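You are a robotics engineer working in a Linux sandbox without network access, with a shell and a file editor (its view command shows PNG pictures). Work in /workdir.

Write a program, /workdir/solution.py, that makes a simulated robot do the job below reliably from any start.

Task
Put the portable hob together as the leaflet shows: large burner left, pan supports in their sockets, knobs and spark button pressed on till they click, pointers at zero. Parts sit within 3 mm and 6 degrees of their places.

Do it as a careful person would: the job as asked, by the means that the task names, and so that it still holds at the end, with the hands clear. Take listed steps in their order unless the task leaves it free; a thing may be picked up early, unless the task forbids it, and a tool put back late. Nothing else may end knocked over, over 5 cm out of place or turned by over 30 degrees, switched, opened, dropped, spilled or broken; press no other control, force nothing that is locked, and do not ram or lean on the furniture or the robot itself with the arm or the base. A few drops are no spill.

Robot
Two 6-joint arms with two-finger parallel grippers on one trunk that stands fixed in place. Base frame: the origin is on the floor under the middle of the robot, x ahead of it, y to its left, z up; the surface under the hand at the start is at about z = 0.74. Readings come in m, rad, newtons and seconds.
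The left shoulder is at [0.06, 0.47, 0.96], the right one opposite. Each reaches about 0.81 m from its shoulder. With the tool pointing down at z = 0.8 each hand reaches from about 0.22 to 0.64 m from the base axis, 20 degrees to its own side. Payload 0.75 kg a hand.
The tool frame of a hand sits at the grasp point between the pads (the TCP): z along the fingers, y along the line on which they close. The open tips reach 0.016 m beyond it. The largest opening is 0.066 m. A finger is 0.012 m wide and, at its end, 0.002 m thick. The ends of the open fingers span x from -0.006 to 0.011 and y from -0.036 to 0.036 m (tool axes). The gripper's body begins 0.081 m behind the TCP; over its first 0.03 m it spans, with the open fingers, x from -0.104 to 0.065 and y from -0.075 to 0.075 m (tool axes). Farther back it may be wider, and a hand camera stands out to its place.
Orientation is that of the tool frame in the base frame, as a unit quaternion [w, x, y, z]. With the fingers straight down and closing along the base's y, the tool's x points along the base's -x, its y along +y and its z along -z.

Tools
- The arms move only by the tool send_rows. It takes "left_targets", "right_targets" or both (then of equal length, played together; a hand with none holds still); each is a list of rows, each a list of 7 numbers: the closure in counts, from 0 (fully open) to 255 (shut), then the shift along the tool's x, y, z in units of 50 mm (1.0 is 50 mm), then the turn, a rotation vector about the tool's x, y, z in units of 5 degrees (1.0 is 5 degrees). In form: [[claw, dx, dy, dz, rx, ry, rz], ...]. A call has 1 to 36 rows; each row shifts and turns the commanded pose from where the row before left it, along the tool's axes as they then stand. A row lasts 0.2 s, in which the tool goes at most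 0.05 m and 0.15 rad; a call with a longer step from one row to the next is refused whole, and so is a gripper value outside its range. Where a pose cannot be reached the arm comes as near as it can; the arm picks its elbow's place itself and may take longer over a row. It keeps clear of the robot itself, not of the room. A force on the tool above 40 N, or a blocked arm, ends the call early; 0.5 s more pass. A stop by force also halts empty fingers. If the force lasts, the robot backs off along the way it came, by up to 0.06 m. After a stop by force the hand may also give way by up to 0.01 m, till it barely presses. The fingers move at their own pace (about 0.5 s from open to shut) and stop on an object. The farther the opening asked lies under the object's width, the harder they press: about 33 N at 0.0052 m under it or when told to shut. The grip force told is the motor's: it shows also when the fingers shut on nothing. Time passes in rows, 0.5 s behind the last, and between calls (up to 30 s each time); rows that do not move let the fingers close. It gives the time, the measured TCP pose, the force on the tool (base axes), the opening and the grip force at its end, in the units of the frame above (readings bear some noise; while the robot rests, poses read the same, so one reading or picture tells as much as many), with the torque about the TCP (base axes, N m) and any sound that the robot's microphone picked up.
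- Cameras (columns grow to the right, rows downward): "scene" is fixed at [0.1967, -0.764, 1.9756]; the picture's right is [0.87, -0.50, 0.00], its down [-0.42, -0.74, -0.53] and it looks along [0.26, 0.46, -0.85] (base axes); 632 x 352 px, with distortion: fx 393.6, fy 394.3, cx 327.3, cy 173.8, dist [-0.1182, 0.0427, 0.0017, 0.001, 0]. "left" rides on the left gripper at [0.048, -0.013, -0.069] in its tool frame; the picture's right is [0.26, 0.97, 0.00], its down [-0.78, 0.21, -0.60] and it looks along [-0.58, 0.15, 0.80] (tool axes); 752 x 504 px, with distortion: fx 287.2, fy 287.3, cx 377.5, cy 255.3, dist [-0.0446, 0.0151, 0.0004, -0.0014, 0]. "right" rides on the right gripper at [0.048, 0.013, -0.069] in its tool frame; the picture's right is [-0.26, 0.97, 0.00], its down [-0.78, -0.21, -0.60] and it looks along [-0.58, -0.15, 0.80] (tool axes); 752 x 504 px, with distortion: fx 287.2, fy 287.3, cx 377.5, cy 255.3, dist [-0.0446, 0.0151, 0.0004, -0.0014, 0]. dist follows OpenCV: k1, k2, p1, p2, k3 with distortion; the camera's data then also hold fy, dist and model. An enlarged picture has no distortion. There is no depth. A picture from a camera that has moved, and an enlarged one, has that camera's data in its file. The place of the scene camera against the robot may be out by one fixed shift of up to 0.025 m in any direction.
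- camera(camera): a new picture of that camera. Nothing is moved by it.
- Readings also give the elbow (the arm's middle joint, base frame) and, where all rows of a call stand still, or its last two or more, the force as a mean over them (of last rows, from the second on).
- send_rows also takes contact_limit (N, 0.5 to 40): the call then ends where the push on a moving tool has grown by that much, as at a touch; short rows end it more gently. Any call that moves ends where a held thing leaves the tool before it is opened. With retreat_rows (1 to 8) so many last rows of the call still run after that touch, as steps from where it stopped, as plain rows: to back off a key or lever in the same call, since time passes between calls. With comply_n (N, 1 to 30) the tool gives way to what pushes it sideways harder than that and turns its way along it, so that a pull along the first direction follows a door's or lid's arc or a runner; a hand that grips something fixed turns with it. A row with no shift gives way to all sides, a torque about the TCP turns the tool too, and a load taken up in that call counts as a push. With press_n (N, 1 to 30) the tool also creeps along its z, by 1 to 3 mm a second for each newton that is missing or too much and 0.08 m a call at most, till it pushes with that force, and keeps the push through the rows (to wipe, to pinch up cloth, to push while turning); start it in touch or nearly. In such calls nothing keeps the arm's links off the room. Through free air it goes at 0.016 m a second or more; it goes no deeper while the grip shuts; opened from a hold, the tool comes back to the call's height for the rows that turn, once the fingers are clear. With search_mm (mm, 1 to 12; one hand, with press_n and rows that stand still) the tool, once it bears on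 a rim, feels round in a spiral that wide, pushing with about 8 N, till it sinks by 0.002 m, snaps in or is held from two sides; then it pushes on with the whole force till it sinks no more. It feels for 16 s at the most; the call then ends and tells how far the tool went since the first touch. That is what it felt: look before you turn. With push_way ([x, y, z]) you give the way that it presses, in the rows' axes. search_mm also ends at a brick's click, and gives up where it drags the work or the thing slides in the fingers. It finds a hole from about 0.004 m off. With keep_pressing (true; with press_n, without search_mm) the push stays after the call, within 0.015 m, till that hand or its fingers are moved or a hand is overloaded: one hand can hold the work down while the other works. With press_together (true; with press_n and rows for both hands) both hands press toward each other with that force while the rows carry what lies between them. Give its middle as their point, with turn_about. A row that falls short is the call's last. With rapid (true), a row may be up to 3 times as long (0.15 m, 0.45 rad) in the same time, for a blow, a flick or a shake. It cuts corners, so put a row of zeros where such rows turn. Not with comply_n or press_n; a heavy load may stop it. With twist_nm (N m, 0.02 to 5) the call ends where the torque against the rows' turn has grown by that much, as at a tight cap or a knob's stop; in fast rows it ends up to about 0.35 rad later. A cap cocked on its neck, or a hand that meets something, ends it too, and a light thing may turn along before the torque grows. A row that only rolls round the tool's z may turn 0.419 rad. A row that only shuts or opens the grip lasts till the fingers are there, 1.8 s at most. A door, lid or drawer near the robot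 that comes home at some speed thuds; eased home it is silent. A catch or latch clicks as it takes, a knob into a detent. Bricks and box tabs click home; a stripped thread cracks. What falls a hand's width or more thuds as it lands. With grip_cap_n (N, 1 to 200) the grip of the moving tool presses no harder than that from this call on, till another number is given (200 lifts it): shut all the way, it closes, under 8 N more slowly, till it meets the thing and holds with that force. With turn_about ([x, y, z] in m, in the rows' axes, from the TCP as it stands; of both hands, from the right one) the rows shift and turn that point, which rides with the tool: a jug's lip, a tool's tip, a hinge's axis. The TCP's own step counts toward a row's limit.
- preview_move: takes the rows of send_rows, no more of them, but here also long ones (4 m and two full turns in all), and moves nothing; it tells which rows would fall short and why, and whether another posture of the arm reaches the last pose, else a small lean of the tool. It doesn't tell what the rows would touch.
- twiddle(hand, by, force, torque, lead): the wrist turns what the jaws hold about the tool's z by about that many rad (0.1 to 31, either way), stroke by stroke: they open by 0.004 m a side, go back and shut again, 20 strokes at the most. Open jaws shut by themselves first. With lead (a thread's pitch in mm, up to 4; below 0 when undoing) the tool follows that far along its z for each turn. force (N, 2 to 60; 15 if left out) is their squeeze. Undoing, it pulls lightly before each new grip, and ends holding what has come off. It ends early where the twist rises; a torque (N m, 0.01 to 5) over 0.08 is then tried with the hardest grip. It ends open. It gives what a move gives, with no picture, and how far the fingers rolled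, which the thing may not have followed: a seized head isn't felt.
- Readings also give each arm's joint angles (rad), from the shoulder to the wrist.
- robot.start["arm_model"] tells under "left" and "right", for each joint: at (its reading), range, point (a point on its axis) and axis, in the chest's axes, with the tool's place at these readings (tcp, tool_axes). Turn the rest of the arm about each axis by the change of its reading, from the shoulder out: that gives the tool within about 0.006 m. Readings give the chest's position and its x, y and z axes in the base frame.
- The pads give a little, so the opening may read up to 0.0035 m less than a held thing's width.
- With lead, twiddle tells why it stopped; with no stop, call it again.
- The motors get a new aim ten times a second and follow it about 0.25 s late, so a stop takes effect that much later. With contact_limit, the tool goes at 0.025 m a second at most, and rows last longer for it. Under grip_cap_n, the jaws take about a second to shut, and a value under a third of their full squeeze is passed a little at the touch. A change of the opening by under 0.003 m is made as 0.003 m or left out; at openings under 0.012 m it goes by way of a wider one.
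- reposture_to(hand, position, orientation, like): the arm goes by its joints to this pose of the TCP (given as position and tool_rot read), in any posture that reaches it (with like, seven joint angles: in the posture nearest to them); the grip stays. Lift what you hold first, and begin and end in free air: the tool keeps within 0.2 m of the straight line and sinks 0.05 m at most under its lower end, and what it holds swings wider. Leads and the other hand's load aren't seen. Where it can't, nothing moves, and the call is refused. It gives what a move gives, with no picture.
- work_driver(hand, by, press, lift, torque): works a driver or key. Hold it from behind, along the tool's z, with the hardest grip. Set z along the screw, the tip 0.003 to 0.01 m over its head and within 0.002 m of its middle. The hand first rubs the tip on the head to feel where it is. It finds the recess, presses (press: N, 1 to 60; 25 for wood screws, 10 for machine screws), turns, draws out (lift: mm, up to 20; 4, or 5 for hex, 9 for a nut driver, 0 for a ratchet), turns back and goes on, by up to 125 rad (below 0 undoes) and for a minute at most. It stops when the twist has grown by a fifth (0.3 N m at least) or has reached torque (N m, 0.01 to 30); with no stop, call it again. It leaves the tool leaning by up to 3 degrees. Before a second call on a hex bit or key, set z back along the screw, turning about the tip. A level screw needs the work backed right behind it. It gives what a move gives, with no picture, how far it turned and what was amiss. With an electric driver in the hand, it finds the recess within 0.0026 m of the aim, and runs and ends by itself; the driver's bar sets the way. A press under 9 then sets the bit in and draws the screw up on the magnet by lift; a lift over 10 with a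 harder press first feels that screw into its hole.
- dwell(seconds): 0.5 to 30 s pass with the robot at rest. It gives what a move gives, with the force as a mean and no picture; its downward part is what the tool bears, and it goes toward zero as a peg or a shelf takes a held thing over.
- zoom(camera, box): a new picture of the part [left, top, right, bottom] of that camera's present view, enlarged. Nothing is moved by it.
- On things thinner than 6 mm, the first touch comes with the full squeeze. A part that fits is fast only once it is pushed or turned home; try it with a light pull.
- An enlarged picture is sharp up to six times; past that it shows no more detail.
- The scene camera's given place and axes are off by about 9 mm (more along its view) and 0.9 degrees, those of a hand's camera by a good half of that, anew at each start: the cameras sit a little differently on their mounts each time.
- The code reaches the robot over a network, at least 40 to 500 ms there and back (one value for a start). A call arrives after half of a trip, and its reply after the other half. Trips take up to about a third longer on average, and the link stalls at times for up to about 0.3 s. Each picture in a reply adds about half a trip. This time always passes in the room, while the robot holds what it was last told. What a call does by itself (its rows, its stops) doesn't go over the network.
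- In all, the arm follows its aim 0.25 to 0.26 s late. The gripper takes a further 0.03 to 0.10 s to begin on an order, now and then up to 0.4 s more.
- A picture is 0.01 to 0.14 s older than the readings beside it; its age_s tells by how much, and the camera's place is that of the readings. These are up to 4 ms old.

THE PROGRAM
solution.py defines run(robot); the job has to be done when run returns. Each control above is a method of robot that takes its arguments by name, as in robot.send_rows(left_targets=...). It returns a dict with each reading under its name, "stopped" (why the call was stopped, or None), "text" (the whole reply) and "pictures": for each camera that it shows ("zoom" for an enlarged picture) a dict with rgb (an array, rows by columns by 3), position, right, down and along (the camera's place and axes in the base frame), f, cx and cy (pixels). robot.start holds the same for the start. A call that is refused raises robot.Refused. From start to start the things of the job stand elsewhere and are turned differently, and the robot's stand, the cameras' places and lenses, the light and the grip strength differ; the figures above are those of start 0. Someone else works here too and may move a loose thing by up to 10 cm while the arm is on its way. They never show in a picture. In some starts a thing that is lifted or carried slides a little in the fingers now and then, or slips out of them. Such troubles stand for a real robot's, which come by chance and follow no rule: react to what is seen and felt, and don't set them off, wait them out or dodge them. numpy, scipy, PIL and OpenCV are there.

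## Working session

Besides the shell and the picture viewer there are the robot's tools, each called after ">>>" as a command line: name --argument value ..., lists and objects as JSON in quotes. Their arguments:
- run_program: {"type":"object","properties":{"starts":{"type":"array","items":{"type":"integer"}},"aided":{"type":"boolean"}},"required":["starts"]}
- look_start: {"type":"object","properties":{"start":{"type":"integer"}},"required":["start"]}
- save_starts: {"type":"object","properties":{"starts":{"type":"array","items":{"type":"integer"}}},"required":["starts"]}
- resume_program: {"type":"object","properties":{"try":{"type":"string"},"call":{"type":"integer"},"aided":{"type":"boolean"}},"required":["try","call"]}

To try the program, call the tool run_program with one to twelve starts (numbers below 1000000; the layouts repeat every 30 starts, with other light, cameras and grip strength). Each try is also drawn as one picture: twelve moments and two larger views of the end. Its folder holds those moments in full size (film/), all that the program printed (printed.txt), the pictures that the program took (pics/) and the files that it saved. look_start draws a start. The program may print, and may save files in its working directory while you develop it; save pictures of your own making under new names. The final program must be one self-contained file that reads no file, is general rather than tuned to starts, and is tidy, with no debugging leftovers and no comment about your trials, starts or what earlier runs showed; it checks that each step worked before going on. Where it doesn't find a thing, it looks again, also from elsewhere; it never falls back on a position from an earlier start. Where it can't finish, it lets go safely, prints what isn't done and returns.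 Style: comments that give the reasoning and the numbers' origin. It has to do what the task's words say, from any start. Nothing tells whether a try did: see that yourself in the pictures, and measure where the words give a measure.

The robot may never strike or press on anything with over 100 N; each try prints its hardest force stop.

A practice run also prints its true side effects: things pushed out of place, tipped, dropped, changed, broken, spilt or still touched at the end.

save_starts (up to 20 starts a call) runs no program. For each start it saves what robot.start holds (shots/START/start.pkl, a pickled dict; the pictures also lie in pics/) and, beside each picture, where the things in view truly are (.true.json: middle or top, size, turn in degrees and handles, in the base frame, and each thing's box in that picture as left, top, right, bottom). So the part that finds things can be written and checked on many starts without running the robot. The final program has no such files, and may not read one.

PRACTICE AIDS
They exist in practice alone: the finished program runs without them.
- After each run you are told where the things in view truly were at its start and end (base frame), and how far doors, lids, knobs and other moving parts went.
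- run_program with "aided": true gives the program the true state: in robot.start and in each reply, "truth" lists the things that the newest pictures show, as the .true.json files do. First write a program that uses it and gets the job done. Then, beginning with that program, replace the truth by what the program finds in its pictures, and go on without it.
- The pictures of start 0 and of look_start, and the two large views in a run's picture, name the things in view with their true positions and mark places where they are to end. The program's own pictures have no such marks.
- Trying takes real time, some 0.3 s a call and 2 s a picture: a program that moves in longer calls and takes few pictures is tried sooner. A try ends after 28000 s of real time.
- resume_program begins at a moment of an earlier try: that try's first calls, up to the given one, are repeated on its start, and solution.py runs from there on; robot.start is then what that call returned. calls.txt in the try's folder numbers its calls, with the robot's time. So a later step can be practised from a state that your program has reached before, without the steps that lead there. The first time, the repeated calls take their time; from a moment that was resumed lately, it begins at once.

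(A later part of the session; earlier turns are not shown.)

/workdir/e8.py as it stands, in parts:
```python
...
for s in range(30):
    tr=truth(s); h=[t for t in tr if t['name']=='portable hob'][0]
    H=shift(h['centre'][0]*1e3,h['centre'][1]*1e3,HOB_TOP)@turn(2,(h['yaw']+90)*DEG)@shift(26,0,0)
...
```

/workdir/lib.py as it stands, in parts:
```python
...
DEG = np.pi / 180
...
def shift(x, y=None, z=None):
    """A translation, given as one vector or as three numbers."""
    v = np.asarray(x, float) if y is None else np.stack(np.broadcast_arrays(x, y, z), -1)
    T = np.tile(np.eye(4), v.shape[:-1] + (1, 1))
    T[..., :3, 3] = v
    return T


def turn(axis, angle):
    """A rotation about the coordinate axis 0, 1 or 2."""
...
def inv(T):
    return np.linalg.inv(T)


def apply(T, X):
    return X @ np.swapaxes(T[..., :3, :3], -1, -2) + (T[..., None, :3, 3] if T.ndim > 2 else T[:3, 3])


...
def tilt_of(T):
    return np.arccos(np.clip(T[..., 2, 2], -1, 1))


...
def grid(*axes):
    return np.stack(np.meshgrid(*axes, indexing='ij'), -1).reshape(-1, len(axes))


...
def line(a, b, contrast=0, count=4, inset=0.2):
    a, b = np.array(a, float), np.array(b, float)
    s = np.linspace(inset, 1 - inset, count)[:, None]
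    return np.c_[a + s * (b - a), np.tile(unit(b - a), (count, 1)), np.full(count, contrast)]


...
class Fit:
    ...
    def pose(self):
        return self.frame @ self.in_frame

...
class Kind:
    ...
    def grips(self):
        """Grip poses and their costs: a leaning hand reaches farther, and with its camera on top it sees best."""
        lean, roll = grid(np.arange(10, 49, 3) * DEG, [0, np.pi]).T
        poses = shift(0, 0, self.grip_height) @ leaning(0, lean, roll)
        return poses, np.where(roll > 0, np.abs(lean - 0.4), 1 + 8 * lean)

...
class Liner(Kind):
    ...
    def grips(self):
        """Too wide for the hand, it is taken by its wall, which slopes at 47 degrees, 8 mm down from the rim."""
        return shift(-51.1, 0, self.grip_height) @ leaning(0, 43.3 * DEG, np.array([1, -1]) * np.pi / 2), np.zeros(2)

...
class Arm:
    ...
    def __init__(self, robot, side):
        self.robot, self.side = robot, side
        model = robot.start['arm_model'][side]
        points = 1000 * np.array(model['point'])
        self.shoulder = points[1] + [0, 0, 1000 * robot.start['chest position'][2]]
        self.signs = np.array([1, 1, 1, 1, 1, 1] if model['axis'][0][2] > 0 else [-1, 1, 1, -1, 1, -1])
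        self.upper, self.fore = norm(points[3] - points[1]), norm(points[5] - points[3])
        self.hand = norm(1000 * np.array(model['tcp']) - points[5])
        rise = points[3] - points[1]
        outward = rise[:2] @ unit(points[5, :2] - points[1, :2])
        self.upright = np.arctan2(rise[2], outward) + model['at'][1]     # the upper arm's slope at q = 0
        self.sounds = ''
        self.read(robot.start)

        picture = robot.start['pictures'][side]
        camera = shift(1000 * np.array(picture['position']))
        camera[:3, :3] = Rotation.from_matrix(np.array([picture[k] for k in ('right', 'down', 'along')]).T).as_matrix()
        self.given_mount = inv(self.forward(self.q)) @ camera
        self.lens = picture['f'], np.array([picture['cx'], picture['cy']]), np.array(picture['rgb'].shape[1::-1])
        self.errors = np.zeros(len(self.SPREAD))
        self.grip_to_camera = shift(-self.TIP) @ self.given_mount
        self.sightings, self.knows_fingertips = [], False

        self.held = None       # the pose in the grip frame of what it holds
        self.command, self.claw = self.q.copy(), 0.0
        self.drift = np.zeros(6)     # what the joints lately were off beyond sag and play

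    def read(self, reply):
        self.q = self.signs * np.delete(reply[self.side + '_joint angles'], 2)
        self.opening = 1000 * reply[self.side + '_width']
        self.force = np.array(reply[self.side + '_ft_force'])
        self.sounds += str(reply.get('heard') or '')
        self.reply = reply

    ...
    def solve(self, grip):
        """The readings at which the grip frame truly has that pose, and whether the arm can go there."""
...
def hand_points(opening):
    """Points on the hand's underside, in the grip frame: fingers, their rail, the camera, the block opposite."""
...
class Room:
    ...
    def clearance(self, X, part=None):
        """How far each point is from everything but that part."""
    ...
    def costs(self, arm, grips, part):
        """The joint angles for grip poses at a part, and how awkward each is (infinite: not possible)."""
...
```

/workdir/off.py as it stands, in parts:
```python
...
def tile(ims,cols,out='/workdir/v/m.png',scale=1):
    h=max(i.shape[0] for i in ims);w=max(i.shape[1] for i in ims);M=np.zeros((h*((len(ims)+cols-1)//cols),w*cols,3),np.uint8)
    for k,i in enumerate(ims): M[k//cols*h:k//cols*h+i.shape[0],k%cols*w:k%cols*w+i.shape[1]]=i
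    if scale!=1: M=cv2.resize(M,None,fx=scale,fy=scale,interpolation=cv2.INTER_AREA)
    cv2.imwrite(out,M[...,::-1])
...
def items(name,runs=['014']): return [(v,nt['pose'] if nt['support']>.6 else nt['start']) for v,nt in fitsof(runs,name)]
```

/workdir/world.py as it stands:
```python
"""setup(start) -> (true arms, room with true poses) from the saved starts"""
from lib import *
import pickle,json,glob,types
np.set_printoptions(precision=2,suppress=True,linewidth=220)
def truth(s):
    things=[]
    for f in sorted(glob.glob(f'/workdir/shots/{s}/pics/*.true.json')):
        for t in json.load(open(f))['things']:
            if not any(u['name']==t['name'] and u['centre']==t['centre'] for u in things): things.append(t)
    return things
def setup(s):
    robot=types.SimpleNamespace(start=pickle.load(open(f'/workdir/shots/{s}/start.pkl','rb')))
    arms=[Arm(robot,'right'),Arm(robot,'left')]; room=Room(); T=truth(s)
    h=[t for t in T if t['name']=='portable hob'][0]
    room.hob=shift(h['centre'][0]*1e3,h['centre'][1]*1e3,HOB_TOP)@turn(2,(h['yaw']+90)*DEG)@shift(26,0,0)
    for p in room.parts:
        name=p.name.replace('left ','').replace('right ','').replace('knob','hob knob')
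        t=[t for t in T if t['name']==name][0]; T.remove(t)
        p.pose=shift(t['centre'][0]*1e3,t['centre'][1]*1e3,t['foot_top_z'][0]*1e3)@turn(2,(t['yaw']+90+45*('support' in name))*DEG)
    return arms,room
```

```bash
cd /workdir; for s in 34 35 42 7; do echo "== $s"; grep -h "SURVEY\|DROPPED\|SKIPPED\|INSTALLED\|LEFT OUT\|^[a-z ]*: \|Trace\|Error" runs/023_start$s/log.txt | cut -c1-210; done
```

```text
== 34
right drip liner: stopped in row 5 (left hand): the held thing left the tool; the commanded pose is now the measured one
n74 t233 SURVEY right drip liner [70, 72, 74] guess [466. 323. 753.] tilt 0 az 0 -> [466. 323. 758.] tilt 0 az 0 | true (array([474., 316., 755.]), 0)
large burner cap: stopped in row 6 (right hand): the held thing left the tool; the commanded pose is now the measured one
n261 t612 SURVEY large burner cap [257, 259, 261] guess [ 478. -352.  752.] tilt 0 az 0 -> [ 478. -351.  754.] tilt 0 az 0 | true (array([ 478., -358.,  754.]), 0)
large burner cap: stopped in row 8 (right hand): the held thing left the tool; the commanded pose is now the measured one
n280 t663 SURVEY large burner cap [276, 278, 280] guess [ 469. -355.  752.] tilt 0 az 0 -> [ 470. -354.  753.] tilt 0 az 0 | true (array([ 470., -360.,  754.]), 0)
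== 35
== 42
left drip liner: it is not where it was expected
n103 t276 SURVEY left drip liner [99, 101, 103] guess [605. 268. 753.] tilt 0 az 0 -> [604. 268. 756.] tilt 0 az 0 | true (array([592., 279., 755.]), 0)
small burner cap: stopped in row 6 (right hand): the held thing left the tool; the commanded pose is now the measured one
n263 t594 SURVEY small burner cap [259, 261, 263] guess [ 654. -369.  752.] tilt 0 az 0 -> [ 653. -368.  752.] tilt 0 az 0 | true (array([ 651., -355.,  754.]), 0)
== 7
INSTALLED right drip liner
left drip liner: INJECTED drop
DROPPED left drip liner at [550. -26. 836.] -> [550.  -9. 816.] tilt 16 hob [  3. 104.  19.] n 109
n116 t283 SURVEY left drip liner [112, 114, 116] guess [558. -19. 810.] tilt 13 az 50 -> [554. -17. 817.] tilt 15 az 40 | true (array([550.,  -9., 816.]), 16)
INSTALLED left drip liner
small burner head: no arm can take it to its seat
n147 t364 SURVEY small burner head [143, 145, 147] guess [683. 181. 762.] tilt 0 az 0 -> [682. 181. 765.] tilt 0 az 0 | true (array([675., 189., 765.]), 0)
small burner head: INJECTED drop
DROPPED small burner head at [575.   5. 846.] -> [620.  82. 813.] tilt 0 hob [ 76. 192.  16.] n 161
n167 t419 SURVEY small burner head [163, 165, 167] guess [626.  72. 814.] tilt 0 az 0 -> [626.  74. 813.] tilt 0 az 0 | true (array([620.,  82., 813.]), 0)
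INSTALLED small burner head
large burner head: INJECTED drop
DROPPED large burner head at [545. -23. 836.] -> [536. -32. 825.] tilt 73 hob [-12.  81.  28.] n 223
SKIPPED large burner head Skip()
LEFT OUT large flame ring
small flame ring: INJECTED drop
DROPPED small flame ring at [ 389. -363.  764.] -> [ 388. -357.  756.] tilt 0 hob [-170. -239.  -41.] n 237
n243 t592 SURVEY small flame ring [239, 241, 243] guess [ 390. -363.  754.] tilt 0 az 0 -> [ 389. -363.  757.] tilt 0 az 0 | true (array([ 388., -357.,  756.]), 0)
small flame ring: INJECTED drop
DROPPED small flame ring at [ 388. -365.  862.] -> [ 388. -356.  756.] tilt 0 hob [-170. -238.  -41.] n 257
n263 t638 SURVEY small flame ring [259, 261, 263] guess [ 389. -363.  754.] tilt 0 az 0 -> [ 389. -362.  757.] tilt 0 az 0 | true (array([ 388., -356.,  756.]), 0)
INSTALLED small flame ring
LEFT OUT large burner cap
small burner cap: INJECTED drop
DROPPED small burner cap at [ 633. -374.  855.] -> [ 632. -366.  754.] tilt 0 hob [  74. -256.  -43.] n 300
n306 t730 SURVEY small burner cap [302, 304, 306] guess [ 634. -374.  752.] tilt 0 az 0 -> [ 632. -374.  752.] tilt 0 az 0 | true (array([ 632., -366.,  754.]), 0)
INSTALLED small burner cap
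left pan support: INJECTED drop
DROPPED left pan support at [ 582. -101.  880.] -> [ 659. -178.  795.] tilt 36 hob [107. -69.  -2.] n 339
n349 t852 SURVEY left pan support [345, 347, 349] guess [ 662. -188.  794.] tilt 36 az 0 -> [ 662. -187.  794.] tilt 36 az -0 | true (array([ 659., -178.,  795.]), 36)
left pan support: no arm can take it to its seat
n357 t884 SURVEY left pan support [353, 355, 357] guess [ 661. -187.  792.] tilt 36 az -1 -> [ 661. -187.  794.] tilt 36 az -0 | true (array([ 659., -178.,  795.]), 36)
left pan support: no arm can take it to its seat
SKIPPED left pan support Skip()
right pan support: INJECTED drop
DROPPED right pan support at [ 426. -487.  764.] -> [ 424. -481.  779.] tilt 0 hob [-138. -364.  -18.] n 396
SKIPPED right pan support Skip()
```

```bash
cd /workdir && grep -n -B8 -A22 "small burner head: no arm" runs/023_start7/log.txt | cut -c1-220 | grep -v " mv " ; ls runs/023_start7/ck*; grep -l "no arm" runs/01[6-9]*/log.txt runs/02*/log.txt
```

```text
187-n138 t330   fit hob_outline sup 0.89 n 124 d [ 0.2 -0.2  0.1] [0.2 0.9 0.4]
188-n138 t330   fit Liner57 sup 0.73 n 133 d [-0.2 -0.  -0. ] [-0.2 -0.1  0.2]
189-n138 t330   fit Liner57 sup 0.52 n 94 d [ 0.3 -1.2  0. ] [ 2.   0.4 -1.7]
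190-n138 t330 SEATED? left drip liner True [0.2 0.2 0. ]
191-CHECKPOINT 138
192-INSTALLED left drip liner
193-n138 t330 SEATED? small burner head False [405.2 -51.5   0. ]
194:small burner head: no arm can take it to its seat
197-n141 t345 stock [('small burner head', [683.0, 181.0, 746.0], 0)]
199-n142 t354 GO_OVER left [683. 181. 779.] True
201-n144 t358 GO_OVER left [683. 181. 779.] True
203-n146 t364 GO_OVER left [683. 181. 779.] True
204-n147 t364 SURVEY small burner head [143, 145, 147] guess [683. 181. 762.] tilt 0 az 0 -> [682. 181. 765.] tilt 0 az 0 | true (array([675., 189., 765.]), 0)
205-n147 t364 SEATED? small burner head False [405.1 -49.1   0. ]
206-n147 t364 ROUTE small burner head left az   0 lean 37 top -> az -33 lean 37 top [ 0.  90.   0.5]
208-n149 t379   fit Head22 sup 1.00 n 144 d [ 0.1 -0.   0. ] [-0.4  0.7  0.1]
210-n151 t381   fit Head22 sup 1.00 n 144 d [ 0.1 -0.1 -0. ] [-0.  -0.1  0.6]
212-n153 t385  opening (0,) 43.2 28.3
214-small burner head: INJECTED drop
215-n158 t394  opening (58,) 57.8 0.0
runs/023_start7/ck138.pkl
runs/023_start7/ck208.pkl
runs/023_start7/ck281.pkl
runs/023_start7/ck324.pkl
runs/023_start7/ck42.pkl
runs/023_start7/ck94.pkl
runs/017_start10/log.txt
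runs/017_start9/log.txt
runs/021_start41/log.txt
runs/023_start7/log.txt
```

```bash
cd /workdir && grep -n -A8 "no arm" runs/021_start41/log.txt | cut -c1-200 | grep -v " mv "; cat > t.py <<'E'
from off import *
import lib,types
ns={}; exec(open('lib.py').read()+open('harness.py').read().split('START=')[0],ns)
class R: pass
def load(folder,n):
    r=R(); r.start=None; return ns['thaw'](r,folder,n)
import sys
sys.modules['__main__'].__dict__.update({k:v for k,v in ns.items() if not k.startswith('__')})
if __name__=='__main__':
    job=load('023_start7',138); room=job.room; part=room.parts[2]; arm=job.arms[1]
    print(part.pose[:3,3],tilt_of(part.pose),arm.shoulder)
    for dz in (0,1,2,3):
      for dx in (0,-1,-2,3):
        src=shift(dx,0,dz)@part.pose
        holds,effort=part.kind.grips(); H=turn(2,np.arange(72)*2*np.pi/72)@holds[:,None]
        q,ok=arm.solve(src@H); q,c=room.costs(arm,src@H,part); q2,c2=room.costs(arm,room.hob@room.parts[3].seat@H,part)
        print(dz,dx,'reach',ok.sum(1)[1::2],'free',np.isfinite(c).sum(1)[1::2],'goal',np.isfinite(c2).sum(1)[1::2])
    pts=hand_points(part.kind.opening); q,ok=arm.solve(part.pose@H); G=(part.pose@H)[ok]; cl=room.clearance(apply(G,pts),part)
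    for g,c in list(zip(G,cl))[::12]: print('az %.0f lean %.0f'%(np.arctan2(g[1,2],g[0,2])/DEG,np.arccos(-g[2,2])/DEG),c.min().round(1),pts[c.argmin()],apply(inv(room.hob),apply(g,pts[c.argmin()])))
E
python t.py
```

```text
647:large burner cap: no arm can take it to its seat
649-n393 t941 stock []
651-n395 t947 stock []
653-n397 t954 stock []
655-n399 t961 stock []
[689.7  178.91 746.  ] 0.0 [ 60.  470.  959.9]
0 0 reach [ 0  0  0  0  0  0  5  9 11 14 14 14 16] free [0 0 0 0 0 0 0 0 0 0 0 0 0] goal [ 0  0  0  0  0  3 10 12 14 14 16 17 18]
0 -1 reach [ 0  0  0  0  0  0  6  9 12 14 14 15 16] free [0 0 0 0 0 0 0 0 0 0 0 0 0] goal [ 0  0  0  0  0  3 10 12 14 14 16 17 18]
0 -2 reach [ 0  0  0  0  0  0  7  9 12 14 14 16 16] free [0 0 0 0 0 0 0 0 0 0 0 0 0] goal [ 0  0  0  0  0  3 10 12 14 14 16 17 18]
0 3 reach [ 0  0  0  0  0  0  3  7 11 12 14 14 14] free [0 0 0 0 0 0 0 0 0 0 0 0 0] goal [ 0  0  0  0  0  3 10 12 14 14 16 17 18]
1 0 reach [ 0  0  0  0  0  0  5  9 11 14 14 14 16] free [0 0 0 0 0 0 0 0 0 0 0 0 0] goal [ 0  0  0  0  0  3 10 12 14 14 16 17 18]
1 -1 reach [ 0  0  0  0  0  0  7  9 12 14 14 15 16] free [0 0 0 0 0 0 0 0 0 0 0 0 0] goal [ 0  0  0  0  0  3 10 12 14 14 16 17 18]
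1 -2 reach [ 0  0  0  0  0  0  7  9 12 14 14 16 16] free [0 0 0 0 0 0 0 0 0 0 0 0 0] goal [ 0  0  0  0  0  3 10 12 14 14 16 17 18]
1 3 reach [ 0  0  0  0  0  0  3  7 11 12 14 14 14] free [0 0 0 0 0 0 0 0 0 0 0 0 0] goal [ 0  0  0  0  0  3 10 12 14 14 16 17 18]
2 0 reach [ 0  0  0  0  0  0  5  9 11 14 14 14 16] free [0 0 0 0 0 0 0 0 0 0 0 0 0] goal [ 0  0  0  0  0  3 10 12 14 14 16 17 18]
2 -1 reach [ 0  0  0  0  0  0  7  9 12 14 14 16 16] free [0 0 0 0 0 0 0 0 0 0 0 0 0] goal [ 0  0  0  0  0  3 10 12 14 14 16 17 18]
2 -2 reach [ 0  0  0  0  0  0  7  9 12 14 14 16 16] free [0 0 0 0 0 0 0 0 0 0 0 0 0] goal [ 0  0  0  0  0  3 10 12 14 14 16 17 18]
2 3 reach [ 0  0  0  0  0  0  5  8 11 12 14 14 14] free [0 0 0 0 0 0 0 0 0 0 0 0 0] goal [ 0  0  0  0  0  3 10 12 14 14 16 17 18]
3 0 reach [ 0  0  0  0  0  0  6  9 11 14 14 15 16] free [0 0 0 0 0 0 0 0 0 0 0 0 0] goal [ 0  0  0  0  0  3 10 12 14 14 16 17 18]
3 -1 reach [ 0  0  0  0  0  0  7  9 12 14 14 16 16] free [0 0 0 0 0 0 0 0 0 0 0 0 0] goal [ 0  0  0  0  0  3 10 12 14 14 16 17 18]
3 -2 reach [ 0  0  0  0  0  0  7  9 12 14 14 16 16] free [0 0 0 0 0 0 0 0 0 0 0 0 0] goal [ 0  0  0  0  0  3 10 12 14 14 16 17 18]
3 3 reach [ 0  0  0  0  0  0  5  9 11 12 14 14 14] free [0 0 0 0 0 0 0 0 0 0 0 0 0] goal [ 0  0  0  0  0  3 10 12 14 14 16 17 18]
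az -30 lean 28 -18.9 [-4.95 31.1   0.  ] [168.72 311.14 -28.68]
az -25 lean 31 -16.7 [-4.95 31.1   0.  ] [166.43 312.85 -28.45]
az -10 lean 31 -10.2 [  4.95 -31.1    0.  ] [159.13 316.59 -28.45]
az -5 lean 34 -7.6 [-4.95 31.1   0.  ] [156.38 317.41 -28.23]
az 0 lean 37 -5.0 [-4.95 31.1   0.  ] [153.55 317.97 -28.02]
az -5 lean 37 -7.4 [-4.95 31.1   0.  ] [156.23 317.43 -28.02]
az -15 lean 37 -12.0 [  4.95 -31.1    0.  ] [161.39 315.64 -28.02]
az -30 lean 40 -18.1 [-4.95 31.1   0.  ] [168.23 311.44 -27.82]
az -45 lean 40 -23.2 [  4.95 -31.1    0.  ] [173.88 305.53 -27.82]
az -55 lean 43 -25.6 [-4.95 31.1   0.  ] [176.62 301.   -27.62]
az 5 lean 43 -5.2 [ 4.95 31.1   0.  ] [153.95 256.16 -27.62]
az -5 lean 43 -6.9 [  4.95 -31.1    0.  ] [155.9  317.46 -27.62]
az -25 lean 46 -15.7 [-4.95 31.1   0.  ] [165.71 313.22 -27.44]
az -50 lean 46 -24.2 [  4.95 -31.1    0.  ] [175.18 303.54 -27.44]
```

```bash
cd /workdir && cat > t2.py <<'E'
from off import *
import pickle
ims=[]
for s in (7,0,13,21,26,4):
    st=pickle.load(open(f'shots/{s}/start.pkl','rb')); im=st['pictures']['scene']['rgb']
    ims.append(cv2.resize(im[40:260,220:600],None,fx=2.3,fy=2.3,interpolation=cv2.INTER_CUBIC))
tile(ims,2)
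E
ls shots | tr '\n' ' '; python t2.py; grep -n "LEAFLET" src/*.py | cut -c1-160; grep -n "leaflet" world.py
```

```text
0 1 10 11 12 13 14 15 16 17 18 19 2 20 21 22 23 24 25 26 27 28 29 3 30 31 32 33 34 35 36 37 38 39 4 5 6 7 8 9 src/c_hob.py:17:LEAFLET_X, LEAFLET_HALF = 135.0, 330.0       # the leaflet's foot is at least this far back, and within this y
src/f_room.py:75:        leaflet = np.maximum(0.9 * (LEAFLET_X + 0.45 * (X[..., 2] - TABLE) - on_hob[..., 0]),      # it leans back
src/f_room.py:76:                             np.abs(on_hob[..., 1]) - LEAFLET_HALF)
src/g_job.py:148:                    if missing and not taken and over_hob(place) == (level > BOARD) and place[0] < LEAFLET_X + 40:
```

View /workdir/v/m.png

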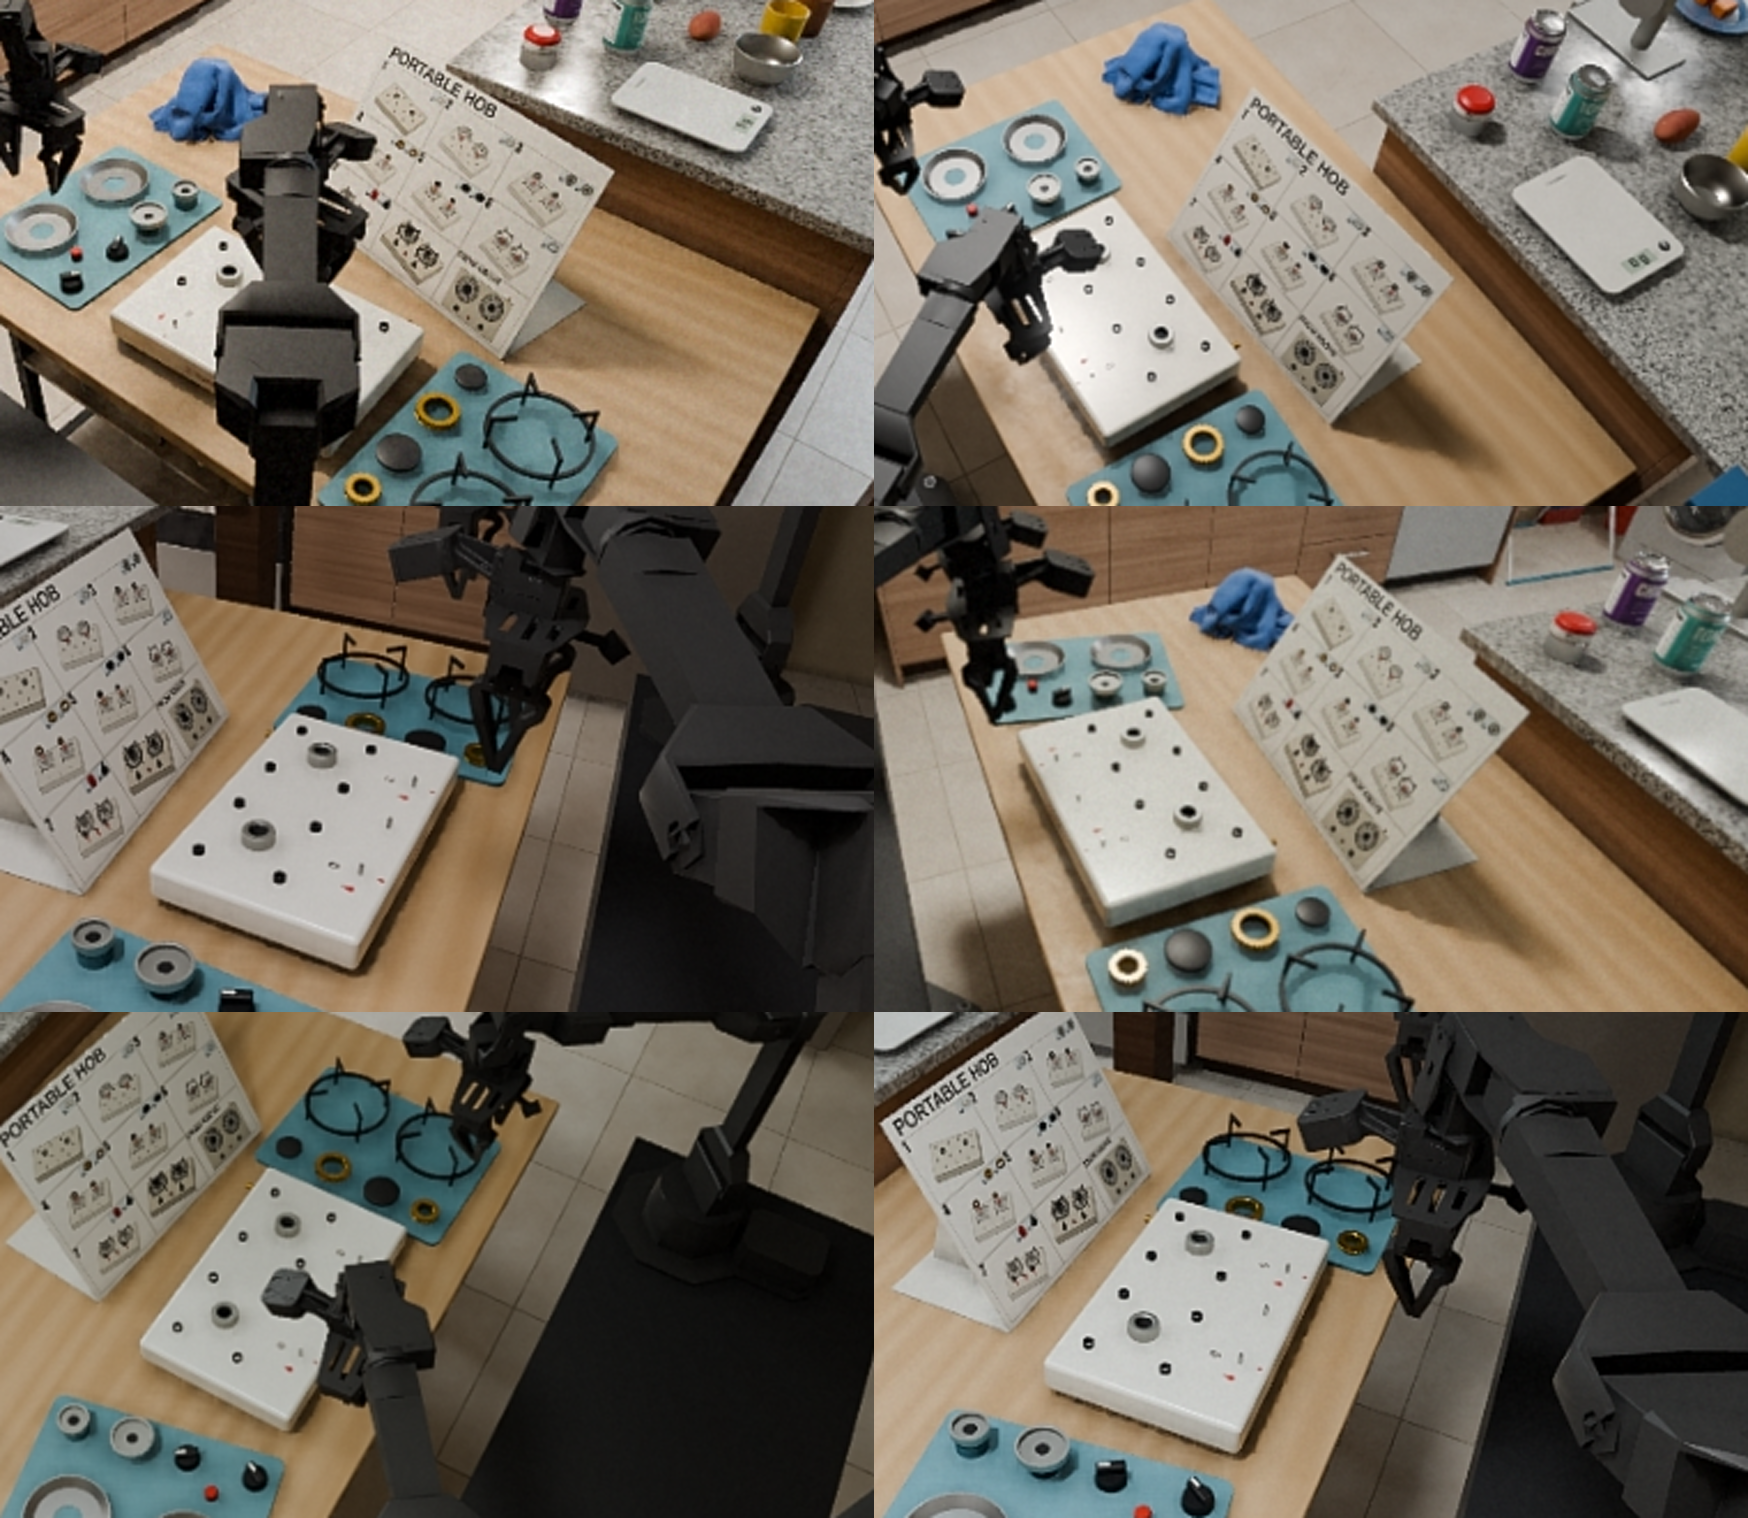

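```bash
cd /workdir && cat > t2.py <<'E'
from off import *
import pickle
ims=[]
for s in range(30):
    st=pickle.load(open(f'shots/{s}/start.pkl','rb')); p=st['pictures']['scene']
    tr=json.load(open(glob.glob(f'shots/{s}/pics/*scene.true.json')[0])); tr=tr if isinstance(tr,list) else tr.get('things') or list(tr.values())[0]
    h=[t for t in tr if t['name']=='portable hob'][0]
    H=shift(h['centre'][0]*1e3,h['centre'][1]*1e3,740)@turn(2,(h['yaw']+90)*DEG)@shift(26,0,0)
    R=np.array([p[k] for k in('right','down','along')]); C=np.array(p['position'])*1e3
    K=np.array([[p['f'],0,p['cx']-.5],[0,p.get('fy',p['f']),p['cy']-.5],[0,0,1]])
    def proj(X): return cv2.projectPoints((X-C)@R.T,np.zeros(3),np.zeros(3),K,np.array(p.get('dist',[0]*5),float))[0][:,0]
    xs=np.arange(300,-40,-2.); ys=np.arange(360,-360,-2.); X=apply(H,grid(xs,ys,[0.]))
    u=proj(X).reshape(len(xs),len(ys),2)
    # correct the camera's shift by the boxes of the true things
    d=np.median([ (np.array(t['box'][:2])+t['box'][2:])/2-.5-proj(np.array([t['centre']])*1e3)[0] for t in tr if 'box' in t and 'board' not in t['name']],axis=0)
    im=cv2.remap(p['rgb'],np.float32(u+d),None,cv2.INTER_CUBIC)
    for x in(135,180): cv2.line(im,(0,(300-x)//2),(360,(300-x)//2),(0,255,0),1)
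    for y in(-230,230): cv2.line(im,((360-y)//2,0),((360-y)//2,100),(255,0,0),1)
    cv2.putText(im,'%d %d'%(s,h['yaw']),(4,160),0,.5,(255,255,0),1,cv2.LINE_AA); ims.append(im)
tile(ims,5)
E
python t2.py
```

```text
(no output)
```

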